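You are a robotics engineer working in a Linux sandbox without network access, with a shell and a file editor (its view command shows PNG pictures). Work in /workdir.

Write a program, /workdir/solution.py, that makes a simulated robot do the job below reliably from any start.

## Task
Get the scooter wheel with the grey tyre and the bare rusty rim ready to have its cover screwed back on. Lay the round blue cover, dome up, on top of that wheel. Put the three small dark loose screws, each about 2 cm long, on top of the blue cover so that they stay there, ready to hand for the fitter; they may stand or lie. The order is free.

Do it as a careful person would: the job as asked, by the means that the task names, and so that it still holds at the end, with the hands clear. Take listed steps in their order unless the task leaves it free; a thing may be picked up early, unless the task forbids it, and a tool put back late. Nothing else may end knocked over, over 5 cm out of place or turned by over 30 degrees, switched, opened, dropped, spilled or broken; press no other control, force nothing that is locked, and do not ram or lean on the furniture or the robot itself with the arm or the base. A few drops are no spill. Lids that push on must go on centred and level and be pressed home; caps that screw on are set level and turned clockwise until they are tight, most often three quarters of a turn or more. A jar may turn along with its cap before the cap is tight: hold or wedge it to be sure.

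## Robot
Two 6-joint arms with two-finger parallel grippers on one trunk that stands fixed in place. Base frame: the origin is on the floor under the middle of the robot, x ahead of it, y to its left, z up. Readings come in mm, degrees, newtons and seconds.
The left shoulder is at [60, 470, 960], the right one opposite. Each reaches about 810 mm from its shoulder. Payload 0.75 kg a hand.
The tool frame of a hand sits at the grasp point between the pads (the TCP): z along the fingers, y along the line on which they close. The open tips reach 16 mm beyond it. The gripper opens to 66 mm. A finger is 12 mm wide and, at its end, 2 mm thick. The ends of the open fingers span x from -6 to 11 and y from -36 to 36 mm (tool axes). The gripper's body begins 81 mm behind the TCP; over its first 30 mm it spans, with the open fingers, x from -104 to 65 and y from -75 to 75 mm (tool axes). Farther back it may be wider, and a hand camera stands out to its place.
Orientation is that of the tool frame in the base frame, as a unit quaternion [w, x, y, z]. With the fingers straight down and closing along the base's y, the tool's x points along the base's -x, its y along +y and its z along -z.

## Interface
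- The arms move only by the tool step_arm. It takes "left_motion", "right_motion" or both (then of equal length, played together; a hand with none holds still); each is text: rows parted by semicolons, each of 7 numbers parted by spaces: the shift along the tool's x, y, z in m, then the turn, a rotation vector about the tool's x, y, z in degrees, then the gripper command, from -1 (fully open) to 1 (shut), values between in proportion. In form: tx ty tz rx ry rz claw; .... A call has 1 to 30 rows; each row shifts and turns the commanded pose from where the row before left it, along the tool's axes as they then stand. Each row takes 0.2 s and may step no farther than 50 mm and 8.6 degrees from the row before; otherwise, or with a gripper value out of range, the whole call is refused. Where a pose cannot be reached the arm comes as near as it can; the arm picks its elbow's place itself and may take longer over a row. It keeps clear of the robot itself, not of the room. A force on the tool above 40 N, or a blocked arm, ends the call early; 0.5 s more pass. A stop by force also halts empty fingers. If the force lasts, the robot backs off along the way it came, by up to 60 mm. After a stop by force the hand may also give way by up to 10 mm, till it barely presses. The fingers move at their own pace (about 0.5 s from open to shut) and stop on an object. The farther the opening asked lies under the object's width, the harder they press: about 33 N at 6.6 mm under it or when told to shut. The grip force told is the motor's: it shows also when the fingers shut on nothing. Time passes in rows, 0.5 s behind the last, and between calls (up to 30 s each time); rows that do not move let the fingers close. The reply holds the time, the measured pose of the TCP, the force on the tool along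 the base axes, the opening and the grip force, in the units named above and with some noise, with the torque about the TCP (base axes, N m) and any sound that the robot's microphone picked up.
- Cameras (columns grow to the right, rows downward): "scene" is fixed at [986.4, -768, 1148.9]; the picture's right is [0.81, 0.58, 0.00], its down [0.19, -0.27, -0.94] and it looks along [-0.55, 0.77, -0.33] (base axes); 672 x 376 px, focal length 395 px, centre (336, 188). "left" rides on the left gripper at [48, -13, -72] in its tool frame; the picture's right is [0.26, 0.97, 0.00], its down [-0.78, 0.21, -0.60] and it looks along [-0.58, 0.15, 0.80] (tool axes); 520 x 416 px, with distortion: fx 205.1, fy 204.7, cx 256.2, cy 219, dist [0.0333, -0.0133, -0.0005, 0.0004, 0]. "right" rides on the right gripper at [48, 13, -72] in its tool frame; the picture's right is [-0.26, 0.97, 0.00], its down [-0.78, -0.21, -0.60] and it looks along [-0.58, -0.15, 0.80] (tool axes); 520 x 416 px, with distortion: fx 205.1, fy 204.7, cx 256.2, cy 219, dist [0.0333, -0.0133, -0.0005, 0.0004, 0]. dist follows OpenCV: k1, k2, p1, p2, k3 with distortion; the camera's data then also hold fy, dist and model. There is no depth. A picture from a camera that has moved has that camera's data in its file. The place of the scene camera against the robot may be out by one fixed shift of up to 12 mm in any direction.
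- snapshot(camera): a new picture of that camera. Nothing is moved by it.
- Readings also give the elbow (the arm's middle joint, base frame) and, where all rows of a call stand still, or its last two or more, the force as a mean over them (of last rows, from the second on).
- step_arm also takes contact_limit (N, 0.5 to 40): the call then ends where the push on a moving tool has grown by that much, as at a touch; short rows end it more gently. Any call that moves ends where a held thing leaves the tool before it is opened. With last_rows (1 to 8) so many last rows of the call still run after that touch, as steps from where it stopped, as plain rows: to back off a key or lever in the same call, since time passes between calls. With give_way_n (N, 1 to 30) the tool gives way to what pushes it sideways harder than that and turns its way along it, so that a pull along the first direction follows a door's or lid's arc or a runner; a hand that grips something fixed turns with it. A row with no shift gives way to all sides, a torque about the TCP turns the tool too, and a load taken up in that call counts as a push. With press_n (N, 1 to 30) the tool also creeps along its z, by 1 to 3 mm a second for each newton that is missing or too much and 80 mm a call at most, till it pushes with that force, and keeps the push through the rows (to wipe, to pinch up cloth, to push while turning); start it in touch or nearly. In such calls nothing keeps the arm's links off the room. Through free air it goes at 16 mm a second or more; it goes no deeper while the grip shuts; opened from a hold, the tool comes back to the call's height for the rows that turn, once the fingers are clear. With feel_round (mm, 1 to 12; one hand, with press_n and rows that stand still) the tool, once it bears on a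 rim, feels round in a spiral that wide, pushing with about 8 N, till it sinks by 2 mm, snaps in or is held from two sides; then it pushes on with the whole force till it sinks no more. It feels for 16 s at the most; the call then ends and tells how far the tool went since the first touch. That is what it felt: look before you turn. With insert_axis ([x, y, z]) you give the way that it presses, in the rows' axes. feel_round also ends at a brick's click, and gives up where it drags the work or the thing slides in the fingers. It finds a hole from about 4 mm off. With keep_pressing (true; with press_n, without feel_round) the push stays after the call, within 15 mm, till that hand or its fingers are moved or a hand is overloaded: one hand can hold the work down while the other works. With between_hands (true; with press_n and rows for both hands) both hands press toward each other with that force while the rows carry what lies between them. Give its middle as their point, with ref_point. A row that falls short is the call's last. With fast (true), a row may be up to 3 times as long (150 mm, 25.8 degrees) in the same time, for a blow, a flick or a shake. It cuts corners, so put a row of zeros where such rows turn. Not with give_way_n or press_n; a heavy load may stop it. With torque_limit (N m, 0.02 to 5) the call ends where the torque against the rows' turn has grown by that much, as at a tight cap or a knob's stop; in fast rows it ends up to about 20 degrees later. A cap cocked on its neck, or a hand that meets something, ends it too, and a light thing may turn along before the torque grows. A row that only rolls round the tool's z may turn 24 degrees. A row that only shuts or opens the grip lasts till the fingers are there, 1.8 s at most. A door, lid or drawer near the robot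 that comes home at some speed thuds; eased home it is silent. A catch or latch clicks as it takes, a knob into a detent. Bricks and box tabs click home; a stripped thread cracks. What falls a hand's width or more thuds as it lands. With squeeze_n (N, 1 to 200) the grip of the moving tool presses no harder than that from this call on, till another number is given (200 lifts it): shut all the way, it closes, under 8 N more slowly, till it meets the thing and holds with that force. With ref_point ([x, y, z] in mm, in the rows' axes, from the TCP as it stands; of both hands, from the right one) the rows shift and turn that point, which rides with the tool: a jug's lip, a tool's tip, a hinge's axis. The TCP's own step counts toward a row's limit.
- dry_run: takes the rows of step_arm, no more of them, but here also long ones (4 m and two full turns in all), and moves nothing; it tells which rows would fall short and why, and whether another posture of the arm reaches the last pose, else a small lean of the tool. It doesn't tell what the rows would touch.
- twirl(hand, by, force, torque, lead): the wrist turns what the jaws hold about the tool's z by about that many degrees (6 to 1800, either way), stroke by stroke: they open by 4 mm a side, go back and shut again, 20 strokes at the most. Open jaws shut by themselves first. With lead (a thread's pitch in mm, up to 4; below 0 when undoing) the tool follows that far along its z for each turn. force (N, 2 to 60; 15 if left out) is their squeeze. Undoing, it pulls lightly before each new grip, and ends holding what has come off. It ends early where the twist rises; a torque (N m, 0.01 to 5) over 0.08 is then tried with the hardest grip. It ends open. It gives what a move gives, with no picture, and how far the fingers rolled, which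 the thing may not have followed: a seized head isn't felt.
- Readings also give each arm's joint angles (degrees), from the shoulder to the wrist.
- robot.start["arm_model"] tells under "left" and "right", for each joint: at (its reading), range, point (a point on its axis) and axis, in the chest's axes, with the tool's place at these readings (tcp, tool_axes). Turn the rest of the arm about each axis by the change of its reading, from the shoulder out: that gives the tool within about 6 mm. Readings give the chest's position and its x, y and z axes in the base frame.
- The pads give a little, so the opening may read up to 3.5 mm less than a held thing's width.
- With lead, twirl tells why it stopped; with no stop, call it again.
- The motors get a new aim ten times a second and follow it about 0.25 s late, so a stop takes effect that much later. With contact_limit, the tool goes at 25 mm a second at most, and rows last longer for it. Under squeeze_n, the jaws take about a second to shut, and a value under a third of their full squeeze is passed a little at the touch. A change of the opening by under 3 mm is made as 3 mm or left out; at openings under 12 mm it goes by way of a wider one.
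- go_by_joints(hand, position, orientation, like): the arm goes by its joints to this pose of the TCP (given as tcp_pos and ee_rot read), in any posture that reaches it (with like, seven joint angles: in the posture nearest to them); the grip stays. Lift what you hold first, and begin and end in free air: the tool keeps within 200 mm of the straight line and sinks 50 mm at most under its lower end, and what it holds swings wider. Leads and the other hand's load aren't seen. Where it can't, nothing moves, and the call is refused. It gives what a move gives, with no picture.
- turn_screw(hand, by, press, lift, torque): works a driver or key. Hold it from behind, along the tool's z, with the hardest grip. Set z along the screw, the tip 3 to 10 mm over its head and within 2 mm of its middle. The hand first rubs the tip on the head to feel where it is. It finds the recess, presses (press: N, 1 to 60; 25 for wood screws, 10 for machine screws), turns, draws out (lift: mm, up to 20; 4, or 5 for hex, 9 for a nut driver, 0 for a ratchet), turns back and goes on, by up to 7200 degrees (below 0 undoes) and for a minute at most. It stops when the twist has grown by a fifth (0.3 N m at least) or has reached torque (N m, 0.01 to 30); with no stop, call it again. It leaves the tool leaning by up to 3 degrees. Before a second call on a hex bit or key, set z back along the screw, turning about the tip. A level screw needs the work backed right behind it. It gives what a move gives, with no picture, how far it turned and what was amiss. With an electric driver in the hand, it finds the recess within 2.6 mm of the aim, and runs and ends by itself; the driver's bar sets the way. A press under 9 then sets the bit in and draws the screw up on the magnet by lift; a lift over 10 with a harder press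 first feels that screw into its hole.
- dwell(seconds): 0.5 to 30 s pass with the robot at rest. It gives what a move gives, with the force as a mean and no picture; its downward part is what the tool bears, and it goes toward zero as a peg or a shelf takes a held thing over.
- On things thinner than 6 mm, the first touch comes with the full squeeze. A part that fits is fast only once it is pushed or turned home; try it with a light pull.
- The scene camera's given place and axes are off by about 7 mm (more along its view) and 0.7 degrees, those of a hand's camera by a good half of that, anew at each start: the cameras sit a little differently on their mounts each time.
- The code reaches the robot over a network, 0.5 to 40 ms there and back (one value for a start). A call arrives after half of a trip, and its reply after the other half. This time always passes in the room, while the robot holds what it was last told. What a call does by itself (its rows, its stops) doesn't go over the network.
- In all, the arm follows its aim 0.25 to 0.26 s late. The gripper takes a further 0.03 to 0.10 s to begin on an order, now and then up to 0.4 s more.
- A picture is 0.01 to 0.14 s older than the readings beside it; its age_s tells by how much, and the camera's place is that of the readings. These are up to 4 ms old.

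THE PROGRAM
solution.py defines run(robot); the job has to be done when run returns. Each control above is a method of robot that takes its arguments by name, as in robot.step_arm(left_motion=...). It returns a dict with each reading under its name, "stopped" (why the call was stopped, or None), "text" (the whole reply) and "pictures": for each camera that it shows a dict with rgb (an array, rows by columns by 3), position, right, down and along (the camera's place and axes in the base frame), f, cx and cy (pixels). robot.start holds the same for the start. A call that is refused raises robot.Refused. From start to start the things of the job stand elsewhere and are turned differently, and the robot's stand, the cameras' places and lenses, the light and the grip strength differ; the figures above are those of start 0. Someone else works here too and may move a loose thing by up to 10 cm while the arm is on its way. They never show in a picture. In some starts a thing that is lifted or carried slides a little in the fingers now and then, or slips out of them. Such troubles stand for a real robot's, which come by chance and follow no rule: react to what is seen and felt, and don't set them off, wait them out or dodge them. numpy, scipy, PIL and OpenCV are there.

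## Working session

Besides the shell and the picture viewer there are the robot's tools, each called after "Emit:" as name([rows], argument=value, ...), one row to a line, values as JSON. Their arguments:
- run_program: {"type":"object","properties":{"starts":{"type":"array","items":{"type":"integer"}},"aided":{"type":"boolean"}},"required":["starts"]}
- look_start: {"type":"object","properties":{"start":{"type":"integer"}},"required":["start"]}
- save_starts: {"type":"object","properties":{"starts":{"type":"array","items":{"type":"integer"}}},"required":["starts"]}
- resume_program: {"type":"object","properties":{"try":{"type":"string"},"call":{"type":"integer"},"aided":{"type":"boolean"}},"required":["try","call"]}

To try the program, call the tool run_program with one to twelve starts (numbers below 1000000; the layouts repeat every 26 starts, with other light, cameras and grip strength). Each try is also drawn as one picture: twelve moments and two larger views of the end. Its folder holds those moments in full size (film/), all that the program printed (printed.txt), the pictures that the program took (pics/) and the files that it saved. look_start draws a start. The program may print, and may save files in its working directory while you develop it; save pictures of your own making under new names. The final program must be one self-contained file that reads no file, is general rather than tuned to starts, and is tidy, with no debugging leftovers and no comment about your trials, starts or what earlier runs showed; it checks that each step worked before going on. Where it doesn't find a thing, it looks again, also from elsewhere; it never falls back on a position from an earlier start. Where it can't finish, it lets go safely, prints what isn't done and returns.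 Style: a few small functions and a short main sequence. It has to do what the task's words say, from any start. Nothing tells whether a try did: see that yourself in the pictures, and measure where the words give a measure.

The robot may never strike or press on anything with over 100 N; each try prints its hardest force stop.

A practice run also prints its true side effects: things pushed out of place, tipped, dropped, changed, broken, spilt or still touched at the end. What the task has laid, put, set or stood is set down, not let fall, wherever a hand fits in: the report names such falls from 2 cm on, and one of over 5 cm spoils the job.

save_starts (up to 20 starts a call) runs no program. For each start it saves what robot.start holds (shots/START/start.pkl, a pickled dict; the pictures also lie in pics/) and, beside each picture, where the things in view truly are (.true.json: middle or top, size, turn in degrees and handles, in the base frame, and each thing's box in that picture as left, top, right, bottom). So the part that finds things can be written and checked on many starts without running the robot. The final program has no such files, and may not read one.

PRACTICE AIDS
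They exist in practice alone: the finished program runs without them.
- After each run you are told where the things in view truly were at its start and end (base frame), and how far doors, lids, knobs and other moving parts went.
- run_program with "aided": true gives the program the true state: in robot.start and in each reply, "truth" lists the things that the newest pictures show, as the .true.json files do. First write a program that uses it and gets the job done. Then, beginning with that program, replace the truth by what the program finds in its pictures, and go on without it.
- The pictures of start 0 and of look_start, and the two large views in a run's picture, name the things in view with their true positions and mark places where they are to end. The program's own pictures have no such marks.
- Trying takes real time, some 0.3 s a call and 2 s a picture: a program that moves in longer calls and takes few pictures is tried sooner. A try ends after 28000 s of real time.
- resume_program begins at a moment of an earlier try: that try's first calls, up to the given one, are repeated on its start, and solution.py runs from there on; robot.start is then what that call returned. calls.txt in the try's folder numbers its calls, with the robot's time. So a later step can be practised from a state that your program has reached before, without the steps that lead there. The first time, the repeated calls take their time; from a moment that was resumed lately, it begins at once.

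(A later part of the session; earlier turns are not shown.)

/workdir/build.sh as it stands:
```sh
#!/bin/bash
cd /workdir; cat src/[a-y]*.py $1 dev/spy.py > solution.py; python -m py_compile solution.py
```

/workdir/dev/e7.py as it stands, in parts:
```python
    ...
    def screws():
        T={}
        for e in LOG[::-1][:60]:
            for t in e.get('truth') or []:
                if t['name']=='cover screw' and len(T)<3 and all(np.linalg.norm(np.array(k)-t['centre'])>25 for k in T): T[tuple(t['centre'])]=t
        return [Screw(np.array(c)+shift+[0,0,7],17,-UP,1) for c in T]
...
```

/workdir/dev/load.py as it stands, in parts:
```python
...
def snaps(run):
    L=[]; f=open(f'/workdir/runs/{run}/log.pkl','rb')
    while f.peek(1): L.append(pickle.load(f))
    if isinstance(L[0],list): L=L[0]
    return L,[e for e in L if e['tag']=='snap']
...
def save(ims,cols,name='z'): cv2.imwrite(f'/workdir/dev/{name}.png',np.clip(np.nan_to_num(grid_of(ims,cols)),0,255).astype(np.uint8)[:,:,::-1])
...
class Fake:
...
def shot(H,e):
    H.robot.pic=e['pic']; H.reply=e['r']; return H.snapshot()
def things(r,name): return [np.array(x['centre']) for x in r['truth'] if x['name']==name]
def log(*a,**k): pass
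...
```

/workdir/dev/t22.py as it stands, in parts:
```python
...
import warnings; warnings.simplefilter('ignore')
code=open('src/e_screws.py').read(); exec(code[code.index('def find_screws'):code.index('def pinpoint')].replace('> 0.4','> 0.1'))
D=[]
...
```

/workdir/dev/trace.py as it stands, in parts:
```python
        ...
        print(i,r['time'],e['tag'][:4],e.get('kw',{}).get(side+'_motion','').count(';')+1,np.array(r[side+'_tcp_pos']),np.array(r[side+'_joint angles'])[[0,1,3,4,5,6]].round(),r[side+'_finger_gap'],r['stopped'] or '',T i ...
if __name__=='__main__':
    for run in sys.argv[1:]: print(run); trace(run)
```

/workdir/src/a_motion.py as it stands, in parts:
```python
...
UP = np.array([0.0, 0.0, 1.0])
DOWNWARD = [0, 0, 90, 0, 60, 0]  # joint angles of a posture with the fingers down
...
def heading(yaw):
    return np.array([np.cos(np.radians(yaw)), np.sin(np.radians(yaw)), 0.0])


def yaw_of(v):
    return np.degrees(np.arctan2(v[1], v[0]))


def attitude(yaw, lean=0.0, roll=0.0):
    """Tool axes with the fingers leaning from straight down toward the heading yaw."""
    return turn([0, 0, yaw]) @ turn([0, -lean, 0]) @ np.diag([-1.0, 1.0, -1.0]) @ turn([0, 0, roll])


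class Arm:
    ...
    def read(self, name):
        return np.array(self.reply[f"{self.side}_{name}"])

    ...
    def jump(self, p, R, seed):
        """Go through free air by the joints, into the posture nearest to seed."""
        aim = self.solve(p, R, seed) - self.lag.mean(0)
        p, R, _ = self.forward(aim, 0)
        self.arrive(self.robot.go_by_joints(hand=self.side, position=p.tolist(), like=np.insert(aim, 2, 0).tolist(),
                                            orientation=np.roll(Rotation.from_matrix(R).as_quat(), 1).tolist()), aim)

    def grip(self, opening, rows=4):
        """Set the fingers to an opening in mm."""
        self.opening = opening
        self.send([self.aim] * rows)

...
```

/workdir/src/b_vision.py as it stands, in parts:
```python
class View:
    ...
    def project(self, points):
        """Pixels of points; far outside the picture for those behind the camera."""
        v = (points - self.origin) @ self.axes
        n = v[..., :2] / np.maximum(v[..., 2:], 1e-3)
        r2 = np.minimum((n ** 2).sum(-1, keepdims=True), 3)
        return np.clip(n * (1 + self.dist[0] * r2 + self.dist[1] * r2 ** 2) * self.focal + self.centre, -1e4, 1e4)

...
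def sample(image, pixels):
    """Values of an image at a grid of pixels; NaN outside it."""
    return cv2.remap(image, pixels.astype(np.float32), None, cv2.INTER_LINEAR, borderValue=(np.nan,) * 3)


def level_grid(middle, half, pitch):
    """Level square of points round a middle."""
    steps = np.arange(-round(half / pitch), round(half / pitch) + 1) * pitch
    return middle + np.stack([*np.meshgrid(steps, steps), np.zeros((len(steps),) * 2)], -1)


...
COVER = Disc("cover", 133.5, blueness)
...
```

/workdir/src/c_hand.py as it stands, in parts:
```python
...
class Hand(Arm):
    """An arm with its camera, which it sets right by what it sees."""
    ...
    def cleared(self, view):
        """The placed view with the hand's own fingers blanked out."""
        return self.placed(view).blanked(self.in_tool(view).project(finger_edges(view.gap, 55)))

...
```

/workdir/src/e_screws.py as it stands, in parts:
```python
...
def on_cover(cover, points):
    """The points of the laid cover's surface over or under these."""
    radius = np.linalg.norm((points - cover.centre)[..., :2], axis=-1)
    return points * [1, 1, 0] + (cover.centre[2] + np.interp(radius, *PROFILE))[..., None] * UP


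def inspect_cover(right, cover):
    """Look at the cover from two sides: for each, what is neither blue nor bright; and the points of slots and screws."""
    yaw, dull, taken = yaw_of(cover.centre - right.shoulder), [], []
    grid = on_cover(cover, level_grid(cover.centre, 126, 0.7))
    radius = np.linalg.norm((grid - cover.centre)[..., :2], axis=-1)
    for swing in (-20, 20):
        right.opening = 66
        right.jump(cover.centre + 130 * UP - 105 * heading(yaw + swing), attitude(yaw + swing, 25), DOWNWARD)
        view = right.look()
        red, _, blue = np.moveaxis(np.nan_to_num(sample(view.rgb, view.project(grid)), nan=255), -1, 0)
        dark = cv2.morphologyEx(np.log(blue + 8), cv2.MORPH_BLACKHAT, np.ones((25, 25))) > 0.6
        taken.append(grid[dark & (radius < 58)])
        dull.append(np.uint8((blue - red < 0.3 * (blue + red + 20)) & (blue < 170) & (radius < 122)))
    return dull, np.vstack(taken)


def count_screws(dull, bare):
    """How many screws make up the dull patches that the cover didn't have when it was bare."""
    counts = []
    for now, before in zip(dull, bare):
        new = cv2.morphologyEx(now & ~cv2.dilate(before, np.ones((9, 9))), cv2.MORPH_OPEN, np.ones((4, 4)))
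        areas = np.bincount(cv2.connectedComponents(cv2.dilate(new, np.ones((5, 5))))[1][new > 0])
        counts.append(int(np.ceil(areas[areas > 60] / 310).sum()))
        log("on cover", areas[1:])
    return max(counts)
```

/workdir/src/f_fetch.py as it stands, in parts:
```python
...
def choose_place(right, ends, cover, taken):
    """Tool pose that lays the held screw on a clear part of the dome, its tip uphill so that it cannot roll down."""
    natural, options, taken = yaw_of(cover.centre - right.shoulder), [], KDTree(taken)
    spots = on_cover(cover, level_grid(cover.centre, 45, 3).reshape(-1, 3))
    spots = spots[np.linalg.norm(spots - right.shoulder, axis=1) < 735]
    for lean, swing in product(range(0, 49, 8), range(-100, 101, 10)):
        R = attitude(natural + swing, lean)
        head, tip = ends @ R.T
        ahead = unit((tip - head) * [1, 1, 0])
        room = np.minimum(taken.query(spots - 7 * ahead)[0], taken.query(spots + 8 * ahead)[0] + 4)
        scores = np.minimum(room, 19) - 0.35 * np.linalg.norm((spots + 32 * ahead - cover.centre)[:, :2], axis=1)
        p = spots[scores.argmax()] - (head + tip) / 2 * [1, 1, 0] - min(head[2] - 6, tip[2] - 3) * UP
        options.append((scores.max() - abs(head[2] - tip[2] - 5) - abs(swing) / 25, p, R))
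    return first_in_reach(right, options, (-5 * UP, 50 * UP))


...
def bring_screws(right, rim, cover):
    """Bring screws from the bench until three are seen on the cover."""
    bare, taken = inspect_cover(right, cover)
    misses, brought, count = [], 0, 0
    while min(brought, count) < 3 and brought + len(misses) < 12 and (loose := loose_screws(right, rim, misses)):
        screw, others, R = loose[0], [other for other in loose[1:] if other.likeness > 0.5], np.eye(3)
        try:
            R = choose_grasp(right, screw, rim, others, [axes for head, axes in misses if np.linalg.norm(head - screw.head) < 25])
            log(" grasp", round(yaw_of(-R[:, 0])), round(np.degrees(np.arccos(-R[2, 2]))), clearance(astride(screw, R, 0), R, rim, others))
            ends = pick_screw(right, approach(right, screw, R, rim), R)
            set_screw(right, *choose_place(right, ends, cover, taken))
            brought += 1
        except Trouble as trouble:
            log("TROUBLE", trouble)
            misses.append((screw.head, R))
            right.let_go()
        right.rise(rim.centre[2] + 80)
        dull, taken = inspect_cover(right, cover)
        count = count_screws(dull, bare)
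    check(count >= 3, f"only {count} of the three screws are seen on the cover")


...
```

Emit:
run_program(starts=[21,20,18,25,30,31,32,33], aided=true)

```text
start 21: the program crashed; ended at 128 s after 97 calls; force stops 0; side effects: screw is still touched; picture: runs/018_start21/film.png
truly, at the start (base frame, mm): wheel cover middle [600.0, 340.0, 901.0], turned -90.0 degrees; scooter wheel middle [570.0, 30.0, 767.0], turned -90.0 degrees; cover screw middle [563.0, -231.0, 730.0], turned -37.0 degrees; cover screw middle [511.0, -227.0, 730.0], turned -37.0 degrees; cover screw middle [651.0, -282.0, 730.0], turned -7.0 degrees
truly, at the end (base frame, mm): wheel cover middle [567.0, 32.0, 817.0], turned -64.0 degrees; scooter wheel middle [570.0, 30.0, 767.0], turned -90.0 degrees; cover screw middle [563.0, -231.0, 730.0], turned -37.0 degrees; cover screw middle [507.0, -231.0, 755.0], turned -36.0 degrees; cover screw middle [651.0, -282.0, 730.0], turned -7.0 degrees; brake drum middle [812.0, -291.0, 738.0], turned -90.0 degrees; grease tin middle [600.0, 340.0, 809.0], turned -90.0 degrees; crankcase half middle [801.0, -485.0, 759.0], turned -90.0 degrees; hammer middle [886.0, -77.0, 861.0], turned -93.0 degrees
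truly, parts that move: wheel axle turns from 0 (shut) to 360 (open) degrees: 0 at the start, 0 to 0 on the way, 0 at the end
solution.py:28: RuntimeWarning: invalid value encountered in divide
  return v / np.linalg.norm(v, axis=-1, keepdims=True)
Traceback (most recent call last):
  File "solution.py", line 912, in run
    (globals().get('experiment') or _run)(Spy(robot))
    ~~~~~~~~~~~~~~~~~~~~~~~~~~~~~~~~~~~~~^^^^^^^^^^^^
  File "solution.py", line 880, in run
    bring_screws(right, rim, replace(cover, centre=cover.centre * [1, 1, 0] + rim.centre[2] * UP, normal=UP))
    ~~~~~~~~~~~~^^^^^^^^^^^^^^^^^^^^^^^^^^^^^^^^^^^^^^^^^^^^^^^^^^^^^^^^^^^^^^^^^^^^^^^^^^^^^^^^^^^^^^^^^^^^^
  File "solution.py", line 863, in bring_screws
    set_screw(right, *choose_place(right, ends, cover, taken))
                      ~~~~~~~~~~~~^^^^^^^^^^^^^^^^^^^^^^^^^^^
  File "solution.py", line 832, in choose_place
    room = np.minimum(taken.query(spots - 7 * ahead)[0], taken.query(spots + 8 * ahead)[0] + 4)
                      ~~~~~~~~~~~^^^^^^^^^^^^^^^^^^^
  File "scipy/spatial/_ckdtree.pyx", line 794, in scipy.spatial._ckdtree.cKDTree.query
ValueError: 'x' must be finite, check for nan or inf values

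start 20: the program crashed; ended at 288 s after 214 calls; force stops 0; side effects: screw is still touched; picture: runs/018_start20/film.png
truly, at the start (base frame, mm): wheel cover middle [550.0, 290.0, 901.0], turned -90.0 degrees; scooter wheel middle [520.0, -20.0, 767.0], turned -90.0 degrees; cover screw middle [507.0, -259.0, 730.0], turned -145.0 degrees; cover screw middle [464.0, -262.0, 730.0], turned -2.0 degrees; cover screw middle [601.0, -334.0, 730.0], turned -113.0 degrees; old engine middle [736.0, 794.0, 852.0], turned -90.0 degrees; spark plug middle [691.0, 601.0, 926.0], turned -90.0 degrees
truly, at the end (base frame, mm): wheel cover middle [519.0, -17.0, 817.0], turned -72.0 degrees; scooter wheel middle [520.0, -20.0, 767.0], turned -90.0 degrees; cover screw middle [508.0, -267.0, 753.0], turned -145.0 degrees; cover screw middle [496.0, -47.0, 829.0], turned -18.0 degrees; cover screw middle [488.0, -28.0, 830.0], turned -69.0 degrees; brake drum middle [762.0, -341.0, 738.0], turned -90.0 degrees; clutch cover middle [506.0, -617.0, 740.0], turned -90.0 degrees; hammer middle [835.0, -127.0, 861.0], turned -93.0 degrees; grease tin middle [550.0, 290.0, 809.0], turned -90.0 degrees; crankcase half middle [751.0, -535.0, 759.0], turned -90.0 degrees; spark plug middle [691.0, 601.0, 926.0], turned -90.0 degrees; screwdriver middle [774.0, 115.0, 865.0], turned 6.0 degrees
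truly, parts that move: wheel axle turns from 0 (shut) to 360 (open) degrees: 0 at the start, 0 to 0 on the way, 0 at the end
solution.py:28: RuntimeWarning: invalid value encountered in divide
  return v / np.linalg.norm(v, axis=-1, keepdims=True)
Traceback (most recent call last):
  File "solution.py", line 912, in run
    (globals().get('experiment') or _run)(Spy(robot))
    ~~~~~~~~~~~~~~~~~~~~~~~~~~~~~~~~~~~~~^^^^^^^^^^^^
  File "solution.py", line 880, in run
    bring_screws(right, rim, replace(cover, centre=cover.centre * [1, 1, 0] + rim.centre[2] * UP, normal=UP))
    ~~~~~~~~~~~~^^^^^^^^^^^^^^^^^^^^^^^^^^^^^^^^^^^^^^^^^^^^^^^^^^^^^^^^^^^^^^^^^^^^^^^^^^^^^^^^^^^^^^^^^^^^^
  File "solution.py", line 863, in bring_screws
    set_screw(right, *choose_place(right, ends, cover, taken))
                      ~~~~~~~~~~~~^^^^^^^^^^^^^^^^^^^^^^^^^^^
  File "solution.py", line 832, in choose_place
    room = np.minimum(taken.query(spots - 7 * ahead)[0], taken.query(spots + 8 * ahead)[0] + 4)
                      ~~~~~~~~~~~^^^^^^^^^^^^^^^^^^^
  File "scipy/spatial/_ckdtree.pyx", line 794, in scipy.spatial._ckdtree.cKDTree.query
ValueError: 'x' must be finite, check for nan or inf values

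start 18: the program ran to its end; ended at 389 s after 267 calls; force stops 0; side effects: none; picture: runs/018_start18/film.png
truly, at the start (base frame, mm): wheel cover middle [600.0, 240.0, 901.0], turned -90.0 degrees; scooter wheel middle [570.0, -70.0, 767.0], turned -90.0 degrees; cover screw middle [565.0, -330.0, 730.0], turned 38.0 degrees; cover screw middle [433.0, -308.0, 730.0], turned 94.0 degrees; cover screw middle [634.0, -354.0, 730.0], turned -106.0 degrees; old engine middle [786.0, 744.0, 852.0], turned -90.0 degrees; spark plug middle [741.0, 551.0, 926.0], turned -90.0 degrees
truly, at the end (base frame, mm): wheel cover middle [569.0, -67.0, 817.0], turned -72.0 degrees; scooter wheel middle [570.0, -70.0, 767.0], turned -90.0 degrees; cover screw middle [537.0, -74.0, 830.0], turned -63.0 degrees; cover screw middle [537.0, -94.0, 829.0], turned 147.0 degrees; cover screw middle [553.0, -114.0, 829.0], turned 172.0 degrees; spark plug middle [741.0, 551.0, 926.0], turned -90.0 degrees; grease tin middle [600.0, 240.0, 809.0], turned -90.0 degrees; clutch cover middle [556.0, -667.0, 740.0], turned -90.0 degrees
truly, parts that move: wheel axle turns from 0 (shut) to 360 (open) degrees: 0 at the start, 0 to 0 on the way, 0 at the end
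TROUBLE the screw is not where it was seen

start 25: the program crashed; ended at 133 s after 99 calls; force stops 0; side effects: screw is still touched; picture: runs/018_start25/film.png
truly, at the start (base frame, mm): wheel cover middle [600.0, 290.0, 901.0], turned -90.0 degrees; scooter wheel middle [570.0, -20.0, 767.0], turned -90.0 degrees; cover screw middle [526.0, -267.0, 730.0], turned -53.0 degrees; cover screw middle [480.0, -270.0, 730.0], turned -90.0 degrees; cover screw middle [562.0, -393.0, 730.0], turned 8.0 degrees; old engine middle [786.0, 794.0, 852.0], turned -90.0 degrees; spark plug middle [741.0, 601.0, 926.0], turned -90.0 degrees
truly, at the end (base frame, mm): wheel cover middle [569.0, -18.0, 817.0], turned -64.0 degrees; scooter wheel middle [570.0, -20.0, 767.0], turned -90.0 degrees; cover screw middle [526.0, -267.0, 730.0], turned -53.0 degrees; cover screw middle [472.0, -276.0, 754.0], turned -90.0 degrees; cover screw middle [562.0, -393.0, 730.0], turned 8.0 degrees; brake drum middle [812.0, -341.0, 738.0], turned -90.0 degrees; grease tin middle [600.0, 290.0, 809.0], turned -90.0 degrees; spark plug middle [741.0, 601.0, 926.0], turned -90.0 degrees; crankcase half middle [801.0, -535.0, 759.0], turned -90.0 degrees
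truly, parts that move: wheel axle turns from 0 (shut) to 360 (open) degrees: 0 at the start, 0 to 0 on the way, 0 at the end
solution.py:28: RuntimeWarning: invalid value encountered in divide
  return v / np.linalg.norm(v, axis=-1, keepdims=True)
Traceback (most recent call last):
  File "solution.py", line 912, in run
    (globals().get('experiment') or _run)(Spy(robot))
    ~~~~~~~~~~~~~~~~~~~~~~~~~~~~~~~~~~~~~^^^^^^^^^^^^
  File "solution.py", line 880, in run
    bring_screws(right, rim, replace(cover, centre=cover.centre * [1, 1, 0] + rim.centre[2] * UP, normal=UP))
    ~~~~~~~~~~~~^^^^^^^^^^^^^^^^^^^^^^^^^^^^^^^^^^^^^^^^^^^^^^^^^^^^^^^^^^^^^^^^^^^^^^^^^^^^^^^^^^^^^^^^^^^^^
  File "solution.py", line 863, in bring_screws
    set_screw(right, *choose_place(right, ends, cover, taken))
                      ~~~~~~~~~~~~^^^^^^^^^^^^^^^^^^^^^^^^^^^
  File "solution.py", line 832, in choose_place
    room = np.minimum(taken.query(spots - 7 * ahead)[0], taken.query(spots + 8 * ahead)[0] + 4)
                      ~~~~~~~~~~~^^^^^^^^^^^^^^^^^^^
  File "scipy/spatial/_ckdtree.pyx", line 794, in scipy.spatial._ckdtree.cKDTree.query
ValueError: 'x' must be finite, check for nan or inf values

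start 30: the program crashed; ended at 168 s after 130 calls; force stops 0; side effects: screw is still touched; picture: runs/018_start30/film.png
truly, at the start (base frame, mm): wheel cover middle [550.0, 290.0, 901.0], turned -90.0 degrees; scooter wheel middle [520.0, -20.0, 767.0], turned -90.0 degrees; cover screw middle [456.0, -275.0, 730.0], turned 1.0 degrees; cover screw middle [379.0, -285.0, 730.0], turned 83.0 degrees; cover screw middle [517.0, -392.0, 730.0], turned -34.0 degrees; spark plug middle [691.0, 601.0, 926.0], turned -90.0 degrees; old engine middle [736.0, 794.0, 852.0], turned -90.0 degrees
truly, at the end (base frame, mm): wheel cover middle [519.0, -16.0, 817.0], turned -69.0 degrees; scooter wheel middle [520.0, -20.0, 767.0], turned -90.0 degrees; cover screw middle [538.0, -253.0, 725.0], turned -30.0 degrees; cover screw middle [376.0, -287.0, 755.0], turned 83.0 degrees; cover screw middle [517.0, -392.0, 730.0], turned -34.0 degrees; grease tin middle [550.0, 290.0, 809.0], turned -90.0 degrees; brake drum middle [762.0, -341.0, 738.0], turned -90.0 degrees; spark plug middle [691.0, 601.0, 926.0], turned -90.0 degrees
truly, parts that move: wheel axle turns from 0 (shut) to 360 (open) degrees: 0 at the start, 0 to 0 on the way, 0 at the end
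TROUBLE the screw is not where it was seen
solution.py:28: RuntimeWarning: invalid value encountered in divide
  return v / np.linalg.norm(v, axis=-1, keepdims=True)
Traceback (most recent call last):
  File "solution.py", line 912, in run
    (globals().get('experiment') or _run)(Spy(robot))
    ~~~~~~~~~~~~~~~~~~~~~~~~~~~~~~~~~~~~~^^^^^^^^^^^^
  File "solution.py", line 880, in run
    bring_screws(right, rim, replace(cover, centre=cover.centre * [1, 1, 0] + rim.centre[2] * UP, normal=UP))
    ~~~~~~~~~~~~^^^^^^^^^^^^^^^^^^^^^^^^^^^^^^^^^^^^^^^^^^^^^^^^^^^^^^^^^^^^^^^^^^^^^^^^^^^^^^^^^^^^^^^^^^^^^
  File "solution.py", line 863, in bring_screws
    set_screw(right, *choose_place(right, ends, cover, taken))
                      ~~~~~~~~~~~~^^^^^^^^^^^^^^^^^^^^^^^^^^^
  File "solution.py", line 832, in choose_place
    room = np.minimum(taken.query(spots - 7 * ahead)[0], taken.query(spots + 8 * ahead)[0] + 4)
                      ~~~~~~~~~~~^^^^^^^^^^^^^^^^^^^
  File "scipy/spatial/_ckdtree.pyx", line 794, in scipy.spatial._ckdtree.cKDTree.query
ValueError: 'x' must be finite, check for nan or inf values

start 31: the program crashed; ended at 125 s after 94 calls; force stops 0; side effects: screw is still touched; picture: runs/018_start31/film.png
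truly, at the start (base frame, mm): wheel cover middle [550.0, 340.0, 901.0], turned -90.0 degrees; scooter wheel middle [520.0, 30.0, 767.0], turned -90.0 degrees; cover screw middle [474.0, -223.0, 730.0], turned -5.0 degrees; cover screw middle [381.0, -235.0, 730.0], turned -51.0 degrees; cover screw middle [546.0, -300.0, 730.0], turned -104.0 degrees; spark plug middle [691.0, 651.0, 926.0], turned -90.0 degrees; old engine middle [736.0, 844.0, 852.0], turned -90.0 degrees
truly, at the end (base frame, mm): wheel cover middle [516.0, 30.0, 817.0], turned -69.0 degrees; scooter wheel middle [520.0, 30.0, 767.0], turned -90.0 degrees; cover screw middle [474.0, -223.0, 730.0], turned -5.0 degrees; cover screw middle [379.0, -236.0, 754.0], turned -51.0 degrees; cover screw middle [546.0, -300.0, 730.0], turned -104.0 degrees; grease tin middle [550.0, 340.0, 809.0], turned -90.0 degrees; brake drum middle [762.0, -291.0, 738.0], turned -90.0 degrees; spark plug middle [691.0, 651.0, 926.0], turned -90.0 degrees
truly, parts that move: wheel axle turns from 0 (shut) to 360 (open) degrees: 0 at the start, 0 to 0 on the way, 0 at the end
solution.py:28: RuntimeWarning: invalid value encountered in divide
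  return v / np.linalg.norm(v, axis=-1, keepdims=True)
Traceback (most recent call last):
  File "solution.py", line 912, in run
    (globals().get('experiment') or _run)(Spy(robot))
    ~~~~~~~~~~~~~~~~~~~~~~~~~~~~~~~~~~~~~^^^^^^^^^^^^
  File "solution.py", line 880, in run
    bring_screws(right, rim, replace(cover, centre=cover.centre * [1, 1, 0] + rim.centre[2] * UP, normal=UP))
    ~~~~~~~~~~~~^^^^^^^^^^^^^^^^^^^^^^^^^^^^^^^^^^^^^^^^^^^^^^^^^^^^^^^^^^^^^^^^^^^^^^^^^^^^^^^^^^^^^^^^^^^^^
  File "solution.py", line 863, in bring_screws
    set_screw(right, *choose_place(right, ends, cover, taken))
                      ~~~~~~~~~~~~^^^^^^^^^^^^^^^^^^^^^^^^^^^
  File "solution.py", line 832, in choose_place
    room = np.minimum(taken.query(spots - 7 * ahead)[0], taken.query(spots + 8 * ahead)[0] + 4)
                      ~~~~~~~~~~~^^^^^^^^^^^^^^^^^^^
  File "scipy/spatial/_ckdtree.pyx", line 794, in scipy.spatial._ckdtree.cKDTree.query
ValueError: 'x' must be finite, check for nan or inf values

start 32: the program crashed; ended at 304 s after 231 calls; force stops 0; side effects: screw is still touched; picture: runs/018_start32/film.png
truly, at the start (base frame, mm): wheel cover middle [600.0, 340.0, 901.0], turned -90.0 degrees; scooter wheel middle [570.0, 30.0, 767.0], turned -90.0 degrees; cover screw middle [575.0, -220.0, 730.0], turned -23.0 degrees; cover screw middle [486.0, -211.0, 730.0], turned 69.0 degrees; cover screw middle [613.0, -287.0, 730.0], turned 160.0 degrees; spark plug middle [741.0, 651.0, 926.0], turned -90.0 degrees; old engine middle [786.0, 844.0, 852.0], turned -90.0 degrees
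truly, at the end (base frame, mm): wheel cover middle [568.0, 32.0, 817.0], turned -66.0 degrees; scooter wheel middle [570.0, 30.0, 767.0], turned -90.0 degrees; cover screw middle [611.0, -287.0, 755.0], turned 160.0 degrees; brake drum middle [812.0, -291.0, 738.0], turned -90.0 degrees; crankcase half middle [801.0, -485.0, 759.0], turned -90.0 degrees; hammer middle [886.0, -77.0, 861.0], turned -93.0 degrees; grease tin middle [600.0, 340.0, 809.0], turned -90.0 degrees; spark plug middle [741.0, 651.0, 926.0], turned -90.0 degrees
truly, parts that move: wheel axle turns from 0 (shut) to 360 (open) degrees: 0 at the start, 0 to 0 on the way, 0 at the end
solution.py:28: RuntimeWarning: invalid value encountered in divide
  return v / np.linalg.norm(v, axis=-1, keepdims=True)
Traceback (most recent call last):
  File "solution.py", line 912, in run
    (globals().get('experiment') or _run)(Spy(robot))
    ~~~~~~~~~~~~~~~~~~~~~~~~~~~~~~~~~~~~~^^^^^^^^^^^^
  File "solution.py", line 880, in run
    bring_screws(right, rim, replace(cover, centre=cover.centre * [1, 1, 0] + rim.centre[2] * UP, normal=UP))
    ~~~~~~~~~~~~^^^^^^^^^^^^^^^^^^^^^^^^^^^^^^^^^^^^^^^^^^^^^^^^^^^^^^^^^^^^^^^^^^^^^^^^^^^^^^^^^^^^^^^^^^^^^
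  File "solution.py", line 863, in bring_screws
    set_screw(right, *choose_place(right, ends, cover, taken))
                      ~~~~~~~~~~~~^^^^^^^^^^^^^^^^^^^^^^^^^^^
  File "solution.py", line 832, in choose_place
    room = np.minimum(taken.query(spots - 7 * ahead)[0], taken.query(spots + 8 * ahead)[0] + 4)
                      ~~~~~~~~~~~^^^^^^^^^^^^^^^^^^^
  File "scipy/spatial/_ckdtree.pyx", line 794, in scipy.spatial._ckdtree.cKDTree.query
ValueError: 'x' must be finite, check for nan or inf values

start 33: the program ran to its end; ended at 382 s after 260 calls; force stops 0; side effects: none; picture: runs/018_start33/film.png
truly, at the start (base frame, mm): wheel cover middle [550.0, 340.0, 901.0], turned -90.0 degrees; scooter wheel middle [520.0, 30.0, 767.0], turned -90.0 degrees; cover screw middle [516.0, -233.0, 730.0], turned 141.0 degrees; cover screw middle [442.0, -210.0, 730.0], turned -170.0 degrees; cover screw middle [592.0, -287.0, 730.0], turned 142.0 degrees; spark plug middle [691.0, 651.0, 926.0], turned -90.0 degrees; old engine middle [736.0, 844.0, 852.0], turned -90.0 degrees
truly, at the end (base frame, mm): wheel cover middle [520.0, 30.0, 820.0], turned -70.0 degrees; scooter wheel middle [520.0, 30.0, 767.0], turned -90.0 degrees; cover screw middle [497.0, 3.0, 832.0], turned 123.0 degrees; cover screw middle [515.0, -12.0, 833.0], turned -23.0 degrees; cover screw middle [487.0, 32.0, 833.0], turned 94.0 degrees; grease tin middle [550.0, 340.0, 809.0], turned -90.0 degrees; clutch cover middle [506.0, -567.0, 740.0], turned -90.0 degrees; spark plug middle [691.0, 651.0, 926.0], turned -90.0 degrees; clutch bell middle [509.0, -686.0, 740.0], turned -90.0 degrees
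truly, parts that move: wheel axle turns from 0 (shut) to 360 (open) degrees: 0 at the start, 0 to 0 on the way, 0 at the end
TROUBLE the screw is not where it was seen
TROUBLE !! 183.7 None ['heard: snap']
```

```bash
cd /workdir; sed -i 's/        ahead = unit((tip - head) \* \[1, 1, 0\])/        ahead = heading(yaw_of(tip - head))/' src/f_fetch.py; python - <<'E'
exec(open('/workdir/dev/load.py').read())
L,S=snaps('018_start33')
k=next(i for i,e in enumerate(L) if e['tag']=='step_arm' and 'snap' in e['r']['text'])
for i in range(k-3,k+4):
    r=L[i]['r']; print(i,r['time'],np.array(r['right_tcp_pos']),np.array(r['right_contact_force']),[(t['centre'],t['tilt'],t['yaw']) for t in r['truth'] if t['name'] in('wheel cover','cover screw') and t['centre'][2]>800])
print([t for t in L[k]['r']['truth'] if t['name'] in('wheel cover','scooter wheel')])
a=cv2.imread('start0/pics/000_scene.png'); b=cv2.imread('runs/018_start33/film.png')[600:,:640]
save([cv2.resize(a,None,fx=1.9,fy=1.9,interpolation=cv2.INTER_CUBIC)[:,:,::-1],cv2.resize(b[100:320,100:640],None,fx=2.3,fy=2.3,interpolation=cv2.INTER_CUBIC)[:,:,::-1]],1)
E
```

```text
136 179.7 [ 497.7    6.2  864.4] [ 2.2  3.8  5.4] [([519.0, 32.0, 817.0], 0, -70.0), ([502.0, 9.0, 844.0], 24, 131.0)]
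137 181.1 [ 497.3    5.7  859.7] [ 0.5  1.   5.1] [([519.0, 32.0, 817.0], 0, -70.0), ([501.0, 9.0, 839.0], 23, 131.0)]
138 182.4 [ 497.6    5.6  856.5] [-0.8  1.3  4. ] [([519.0, 32.0, 817.0], 0, -70.0), ([501.0, 9.0, 836.0], 23, 131.0)]
139 183.7 [ 498.8    6.4  857.6] [ 2.   4.2  7.7] [([520.0, 30.0, 820.0], 0, -70.0), ([503.0, 8.0, 839.0], 21, 125.0)]
140 185.1 [ 499.1    6.7  857.6] [ 2.1  2.1  8.2] [([520.0, 30.0, 820.0], 0, -70.0), ([503.0, 8.0, 839.0], 21, 125.0)]
141 186.0 [ 499.3    6.9  857.6] [ 4.   4.5  7.2] [([520.0, 30.0, 820.0], 0, -70.0), ([503.0, 9.0, 839.0], 21, 125.0)]
142 187.2 [ 499.6    6.3  856.6] [ 0.4  0.   4.2] [([520.0, 30.0, 820.0], 0, -70.0), ([501.0, -2.0, 833.0], 84, 77.0)]
[{'name': 'wheel cover', 'centre': [520.0, 30.0, 820.0], 'size': [267.0, 267.0, 20.0], 'yaw': -70.0, 'tilt': 0, 'foot_top_z': [810.0, 830.0]}, {'name': 'scooter wheel', 'centre': [520.0, 30.0, 767.0], 'size': [434.0, 434.0, 94.0], 'yaw': -90.0, 'tilt': 0, 'foot_top_z': [720.0, 814.0]}]
```

View /workdir/dev/z.png

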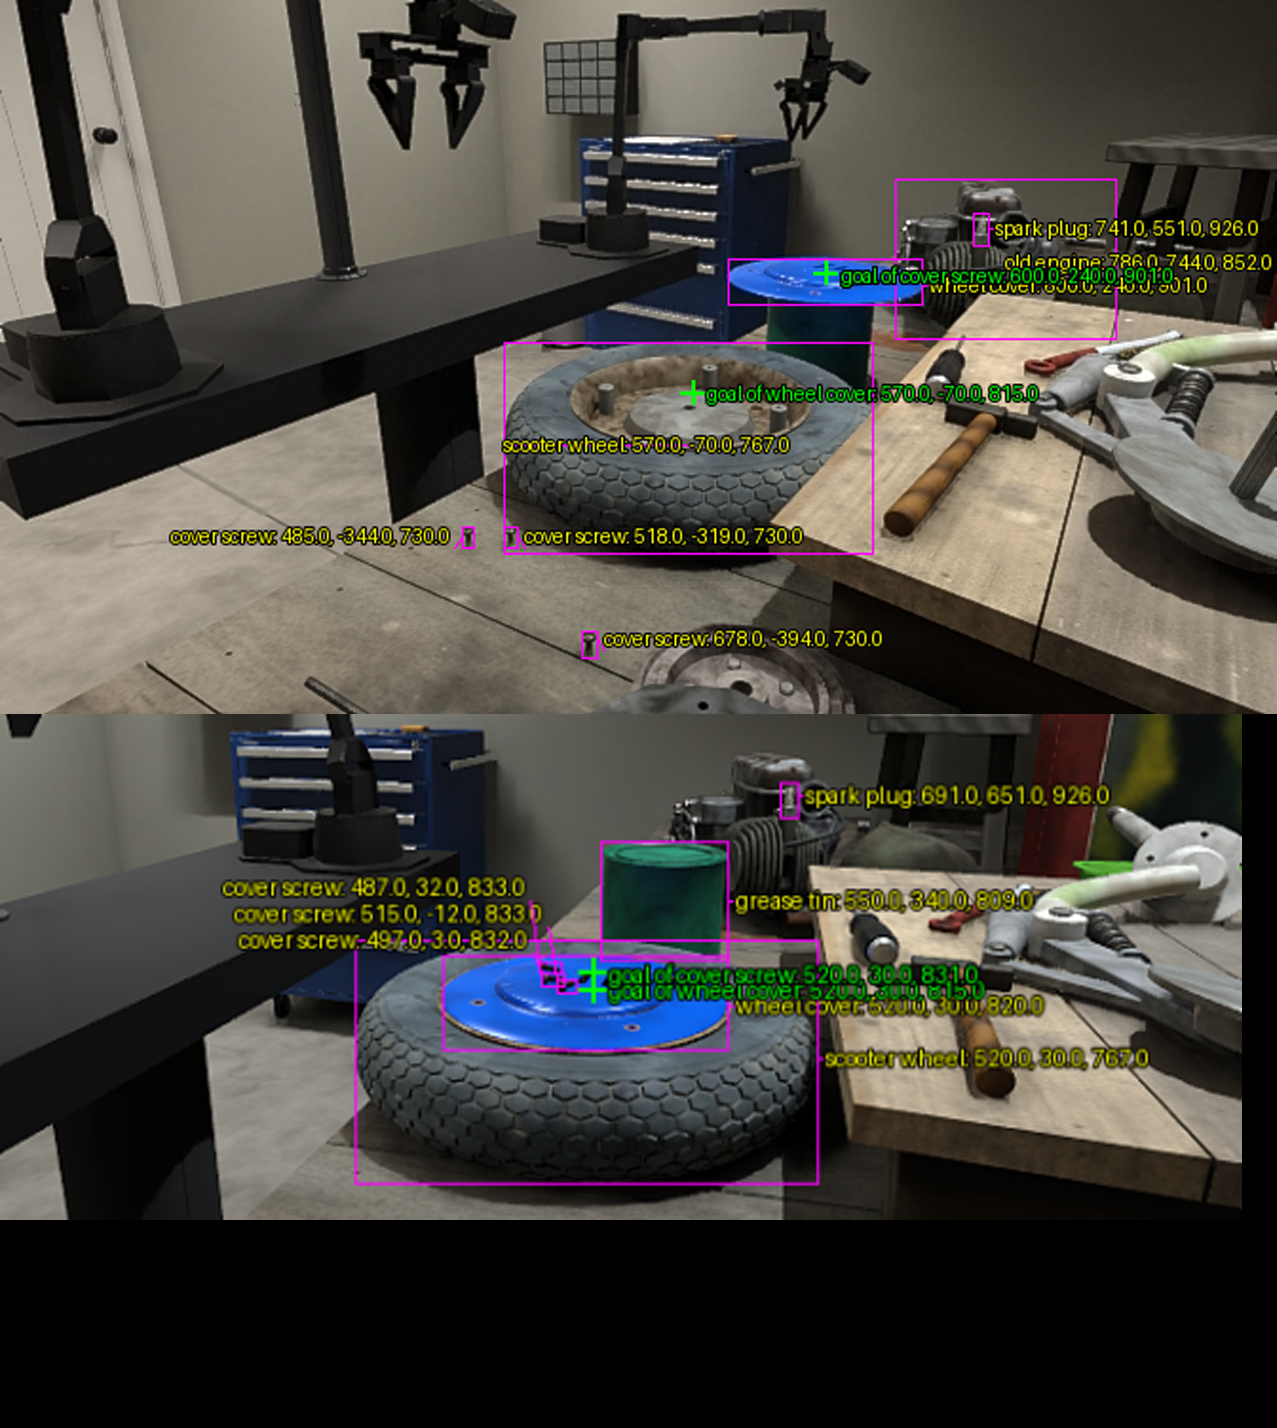

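```bash
cd /workdir; ./build.sh; python dev/t29.py | head -2; grep -h "down\|left |\|on cover" runs/018_start{18,33}/log.txt | cut -c1-140
```

```text
[470, -70] stand 8 24 48 at [-30. -12.] apex 9 room 27 | 64 48 at [-15. -30.] apex 11 room 15 | -26 48 at [-30.  15.] apex 11 room 17 |
[470, -70] stand 30 24 48 at [-30. -12.] apex 9 room 27 | 64 48 at [-15. -30.] apex 11 room 15 | 124 0 at [-18.  27.] apex 9 room 18 |
[118]   down [-0.5  1.9 -3.7] 10.3 [532.5 -72.5 849.2] 19 48 [-66.3  22.4  84.3] | [542, -73, 835] tilt 39 yaw -13.0
[121]   left | [537, -74, 830] tilt 84 yaw -63.0
[126] on cover [747 143]
[126] on cover [207  61]
[157] on cover [137]
[157] on cover [215  68]
[205]   down [ 0.2  1.2 -2. ] 10.5 [ 540.9 -100.   845.4] 59 48 [ 68.1  21.9 -85.1] | [546, -94, 835] tilt 38 yaw 96.0
[208]   left | [537, -94, 829] tilt 84 yaw 147.0
[213] on cover [165 157]
[213] on cover [214 172  82]
[264]   down [-0.8 -0.7 -1.3] 10.3 [ 554.2 -108.8  844.9] 69 8 [  3.6  79.4 -33. ] | [554, -113, 833] tilt 72 yaw 167.0
[267]   left | [553, -114, 829] tilt 85 yaw 172.0
[272] on cover [186 145 146]
[272] on cover [138 209 213  24  61]
[91] on cover []
[91] on cover [118]
[142]   down [ 1.8  0.  -0.1] 10.4 [495.5   2.6 847.8] 47 40 [ 1.5 20.3 -0.4] | [503, 9, 839] tilt 21 yaw 125.0
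[145]   left | [497, 3, 832] tilt 85 yaw 123.0
[150] on cover [120]
[150] on cover [193  54  44]
[206]   down [0.5 1.6 0.8] 8.4 [479.8  27.6 840.8] 7 48 [-53.   45.5  84.5] | [489, 32, 838] tilt 49 yaw 120.0
[209]   left | [487, 32, 833] tilt 84 yaw 94.0
[214] on cover [109 147]
[214] on cover [185  43 158  54]
[257]   down [-2.2 -0.5  1.5] 10.4 [511.2 -22.8 838.5] 67 16 [  8.5  68.2 -26.3] | [514, -13, 835] tilt 87 yaw -24.0
[260]   left | [515, -12, 833] tilt 85 yaw -23.0
[265] on cover [ 31 168 102 138]
[265] on cover [131 200  48 161  55]
```

Emit:
run_program(starts=[21,30,31,32], aided=true)

```text
start 21: the program ran to its end; ended at 314 s after 235 calls; force stops 0; side effects: none; picture: runs/019_start21/film.png
truly, at the start (base frame, mm): wheel cover middle [600.0, 340.0, 901.0], turned -90.0 degrees; scooter wheel middle [570.0, 30.0, 767.0], turned -90.0 degrees; cover screw middle [563.0, -231.0, 730.0], turned -37.0 degrees; cover screw middle [511.0, -227.0, 730.0], turned -37.0 degrees; cover screw middle [651.0, -282.0, 730.0], turned -7.0 degrees
truly, at the end (base frame, mm): wheel cover middle [567.0, 31.0, 817.0], turned -62.0 degrees; scooter wheel middle [570.0, 30.0, 767.0], turned -90.0 degrees; cover screw middle [554.0, -12.0, 829.0], turned -16.0 degrees; cover screw middle [537.0, 9.0, 829.0], turned -50.0 degrees; cover screw middle [531.0, 32.0, 830.0], turned -63.0 degrees; grease tin middle [600.0, 340.0, 809.0], turned -90.0 degrees; clutch cover middle [556.0, -567.0, 740.0], turned -90.0 degrees
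truly, parts that move: wheel axle turns from 0 (shut) to 360 (open) degrees: 0 at the start, 0 to 0 on the way, 0 at the end

start 30: the program ran to its end; ended at 312 s after 236 calls; force stops 0; side effects: none; picture: runs/019_start30/film.png
truly, at the start (base frame, mm): wheel cover middle [550.0, 290.0, 901.0], turned -90.0 degrees; scooter wheel middle [520.0, -20.0, 767.0], turned -90.0 degrees; cover screw middle [456.0, -275.0, 730.0], turned 1.0 degrees; cover screw middle [379.0, -285.0, 730.0], turned 83.0 degrees; cover screw middle [517.0, -392.0, 730.0], turned -34.0 degrees; spark plug middle [691.0, 601.0, 926.0], turned -90.0 degrees; old engine middle [736.0, 794.0, 852.0], turned -90.0 degrees
truly, at the end (base frame, mm): wheel cover middle [520.0, -16.0, 817.0], turned -73.0 degrees; scooter wheel middle [520.0, -20.0, 767.0], turned -90.0 degrees; cover screw middle [482.0, -31.0, 829.0], turned -59.0 degrees; cover screw middle [489.0, 0.0, 830.0], turned 64.0 degrees; cover screw middle [502.0, -51.0, 830.0], turned -11.0 degrees; grease tin middle [550.0, 290.0, 809.0], turned -90.0 degrees; spark plug middle [691.0, 601.0, 926.0], turned -90.0 degrees; clutch cover middle [506.0, -617.0, 740.0], turned -90.0 degrees
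truly, parts that move: wheel axle turns from 0 (shut) to 360 (open) degrees: 0 at the start, 0 to 0 on the way, 0 at the end

start 31: the program ran to its end; ended at 314 s after 236 calls; force stops 0; side effects: none; picture: runs/019_start31/film.png
truly, at the start (base frame, mm): wheel cover middle [550.0, 340.0, 901.0], turned -90.0 degrees; scooter wheel middle [520.0, 30.0, 767.0], turned -90.0 degrees; cover screw middle [474.0, -223.0, 730.0], turned -5.0 degrees; cover screw middle [381.0, -235.0, 730.0], turned -51.0 degrees; cover screw middle [546.0, -300.0, 730.0], turned -104.0 degrees; spark plug middle [691.0, 651.0, 926.0], turned -90.0 degrees; old engine middle [736.0, 844.0, 852.0], turned -90.0 degrees
truly, at the end (base frame, mm): wheel cover middle [516.0, 30.0, 817.0], turned -68.0 degrees; scooter wheel middle [520.0, 30.0, 767.0], turned -90.0 degrees; cover screw middle [487.0, 12.0, 829.0], turned -53.0 degrees; cover screw middle [498.0, -11.0, 829.0], turned -25.0 degrees; grease tin middle [550.0, 340.0, 809.0], turned -90.0 degrees; clutch cover middle [506.0, -567.0, 740.0], turned -90.0 degrees; spark plug middle [691.0, 651.0, 926.0], turned -90.0 degrees; clutch bell middle [509.0, -686.0, 740.0], turned -90.0 degrees
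truly, parts that move: wheel axle turns from 0 (shut) to 360 (open) degrees: 0 at the start, 0 to 0 on the way, 0 at the end

start 32: the program ran to its end; ended at 336 s after 254 calls; force stops 0; side effects: none; picture: runs/019_start32/film.png
truly, at the start (base frame, mm): wheel cover middle [600.0, 340.0, 901.0], turned -90.0 degrees; scooter wheel middle [570.0, 30.0, 767.0], turned -90.0 degrees; cover screw middle [575.0, -220.0, 730.0], turned -23.0 degrees; cover screw middle [486.0, -211.0, 730.0], turned 69.0 degrees; cover screw middle [613.0, -287.0, 730.0], turned 160.0 degrees; spark plug middle [741.0, 651.0, 926.0], turned -90.0 degrees; old engine middle [786.0, 844.0, 852.0], turned -90.0 degrees
truly, at the end (base frame, mm): wheel cover middle [568.0, 32.0, 817.0], turned -67.0 degrees; scooter wheel middle [570.0, 30.0, 767.0], turned -90.0 degrees; grease tin middle [600.0, 340.0, 809.0], turned -90.0 degrees; clutch cover middle [556.0, -567.0, 740.0], turned -90.0 degrees; spark plug middle [741.0, 651.0, 926.0], turned -90.0 degrees
truly, parts that move: wheel axle turns from 0 (shut) to 360 (open) degrees: 0 at the start, 0 to 0 on the way, 0 at the end
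```

```bash
cd /workdir; cat > dev/t32.py <<'E'
exec(open('/workdir/dev/load.py').read())
class Replay(Hand):
    def jump(s,*a): pass
    def look(s): return s.cleared(shot(s,s.todo.pop(0)))
    def snapshot(s): return Hand.snapshot(s)
def inspections(run):
    L,S=snaps(run); H=Replay(Fake(L),'right'); n=next(e for e in L if e['tag']=='note'); H.lens,H.offset=n['lens'],n['offset']; rim=n['a'][0]
    laid=[l for l in open(f'/workdir/runs/{run}/log.txt') if ' laid ' in l][-1]; d=np.array(laid.split('[')[2].split(']')[0].split(),float)
    cover=replace(COVER,centre=rim+d*[1,1,0],normal=UP)
    idx=[i for i in range(2,len(L)-2) if [L[j]['tag'] for j in range(i-1,i+3)]==['go_by_joints','snap','go_by_joints','snap'] and L[i]['hand']=='right' and L[i-1]['kw']['hand']=='right']
    for i in idx:
        H.todo=[L[i],L[i+2]]; dull,taken=inspect_cover(H,cover)
        g=on_cover(cover,level_grid(cover.centre,126,.7)); V=[H.cleared(shot(H,L[j])) for j in (i,i+2)]
        yield dull,[np.nan_to_num(sample(v.rgb,v.project(g))) for v in V]
if __name__=='__main__':
    ims=[]
    for run,ks in (('018_start18',(0,1,4)),('018_start33',(0,1,5))):
        I=list(inspections(run))
        for side in (0,1):
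          for k in ks:
            k=min(k,len(I)-1); im=I[k][1][side].copy()
            new=I[k][0][side]&~cv2.dilate(I[0][0][side],np.ones((9,9))) if k else I[0][0][side]
            im[new>0]=im[new>0]*.4+[150,0,0]; ims.append(im[::-1])
    save([ims[i] for i in (0,1,3,5,6,7,9,11)],4)
E
python dev/t32.py; grep -h "on cover" runs/019*/log.txt | cut -d' ' -f4- | tr '\n' ' '
```

```text
[80] [162] [146  88] [138 169] [108  79  89] [133 166 199] [78 32 91] [174] [ 84 154] [186  94] [165  81 168] [200 178  20 156] [157] [232  47] [126 214] [227 127 186] [217 159 213] [233 238  39 145] [114] [165  53] [120 100  34  20] [171 172  66] [106  97 364 167] [163 176  60 195] 
```

View /workdir/dev/z.png

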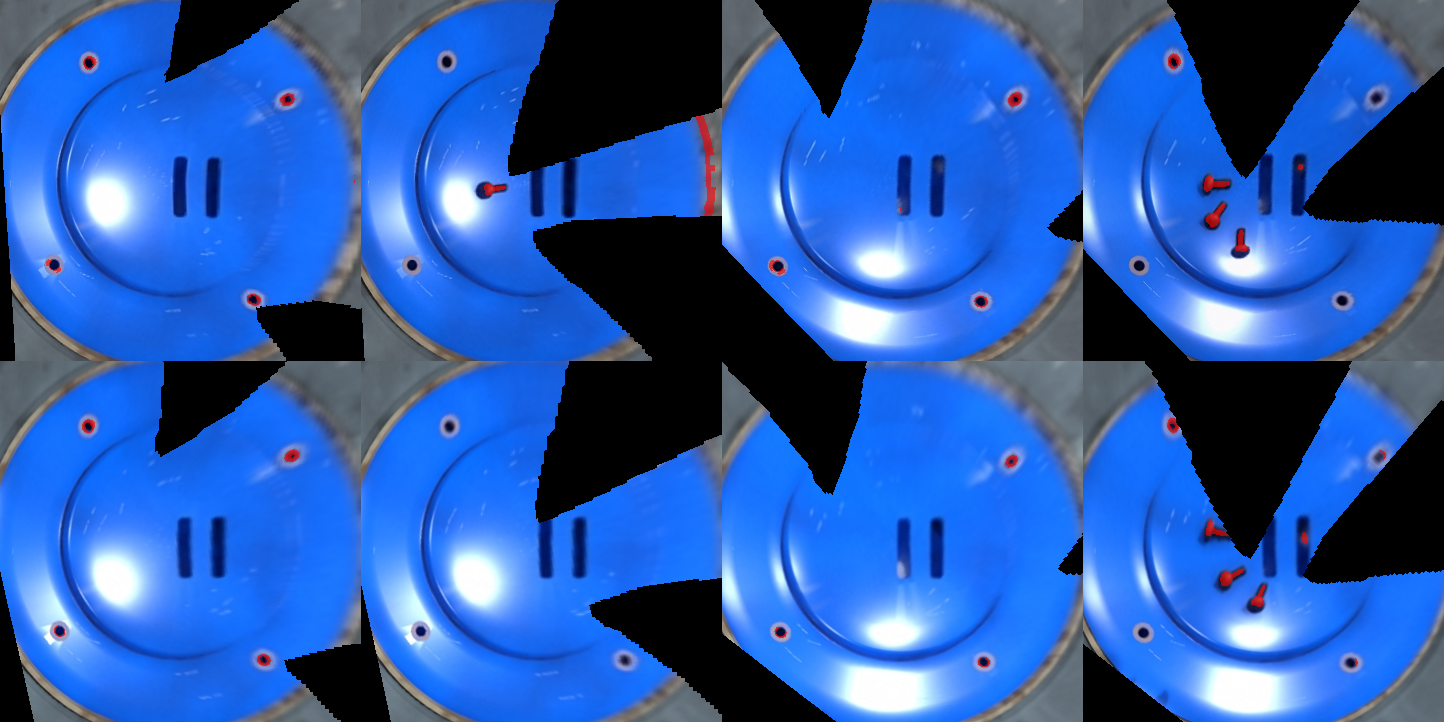

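```bash
cd /workdir; python - <<'E'
s=open('src/e_screws.py').read()
old=s[s.index("def inspect_cover"):]
new='''def inspect_cover(right, cover):
    """Look at the cover from two sides: for each, where it is dark and where dull; and the points of slots and screws."""
    yaw, maps, taken = yaw_of(cover.centre - right.shoulder), [], []
    grid = on_cover(cover, level_grid(cover.centre, 126, 0.7))
    radius = np.linalg.norm((grid - cover.centre)[..., :2], axis=-1)
    for swing in (-20, 20):
        right.jump(cover.centre + 130 * UP - 105 * heading(yaw + swing), attitude(yaw + swing, 28), DOWNWARD)
        right.grip(66)
        view = right.look()
        red, _, blue = np.moveaxis(np.nan_to_num(sample(view.rgb, view.project(grid)), nan=255), -1, 0)
        dark = cv2.morphologyEx(np.log(blue + 8), cv2.MORPH_BLACKHAT, np.ones((25, 25))) > 0.6
        maps.append(np.uint8([dark, (blue - red < 0.3 * (blue + red + 20)) & (blue < 170)]) * (radius < 120))
        taken.append(grid[dark & (radius < 58)])
    return maps, np.vstack(taken)


def count_screws(maps, bare):
    """How many screws make up the dull patches that the cover didn't have when it was bare."""
    counts = []
    for (_, dull), before in zip(maps, bare):
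        new = cv2.morphologyEx(dull & ~cv2.dilate(before.max(0), np.ones((17, 17))), cv2.MORPH_OPEN, np.ones((3, 3)))
        areas = np.bincount(cv2.connectedComponents(cv2.dilate(new, np.ones((5, 5))))[1][new > 0])
        counts.append(int(np.ceil(areas[areas > 60] / 310).sum()))
        log("on cover", areas[1:])
    return max(counts)
'''
s=s.replace(old,new)
open('src/e_screws.py','w').write(s)
s=open('src/f_fetch.py').read()
s=s.replace("dull, taken = inspect_cover","maps, taken = inspect_cover").replace("count_screws(dull, bare)","count_screws(maps, bare)")
open('src/f_fetch.py','w').write(s)
E
./build.sh; cat > dev/sum.py <<'E'
"""true end state of every try of a run, from the newest truth of each picture"""
exec(open('/workdir/dev/load.py').read())
import os,re
for d in sorted(glob.glob(f'/workdir/runs/{sys.argv[1]}_*'),key=lambda d:int(d.split('start')[-1])):
    run=os.path.basename(d); L,S=snaps(run); W=things(L[0]['r'],'scooter wheel')[0]
    T=[e.get('truth') or (e.get('r') or {}).get('truth') or [] for e in L if e['tag']!='note']
    C=[t for x in T for t in x if t['name']=='wheel cover'][-1]
    best=next(([np.array(t['centre']) for t in x if t['name']=='cover screw' and t['centre'][2]>812] for x in T[::-1][:12] if sum(t['name']=='cover screw' and t['centre'][2]>812 for t in x)==3),[])
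    txt=open(d+'/log.txt').read(); oc=re.findall(r'on cover (.*)',txt)[-2:]
    print(run,'cover',(np.array(C['centre'])-W-[0,0,50]).astype(int),'r',[int(np.linalg.norm((b-C['centre'])[:2])) for b in best] or 'NOT 3',*oc,'troubles',txt.count('TROUBLE'),'t',int(L[-1]['r']['time']))
E
python dev/sum.py 019
```

```text
019_start21 cover [-3  1  0] r [44, 37, 36] [108  79  89] [133 166 199] troubles 0 t 313
019_start30 cover [ 0  4  0] r [40, 34, 39] [165  81 168] [200 178  20 156] troubles 0 t 312
019_start31 cover [-4  0  0] r [34, 33, 44] [217 159 213] [233 238  39 145] troubles 0 t 314
019_start32 cover [-2  2  0] r [37, 33, 37] [106  97 364 167] [163 176  60 195] troubles 0 t 335
```

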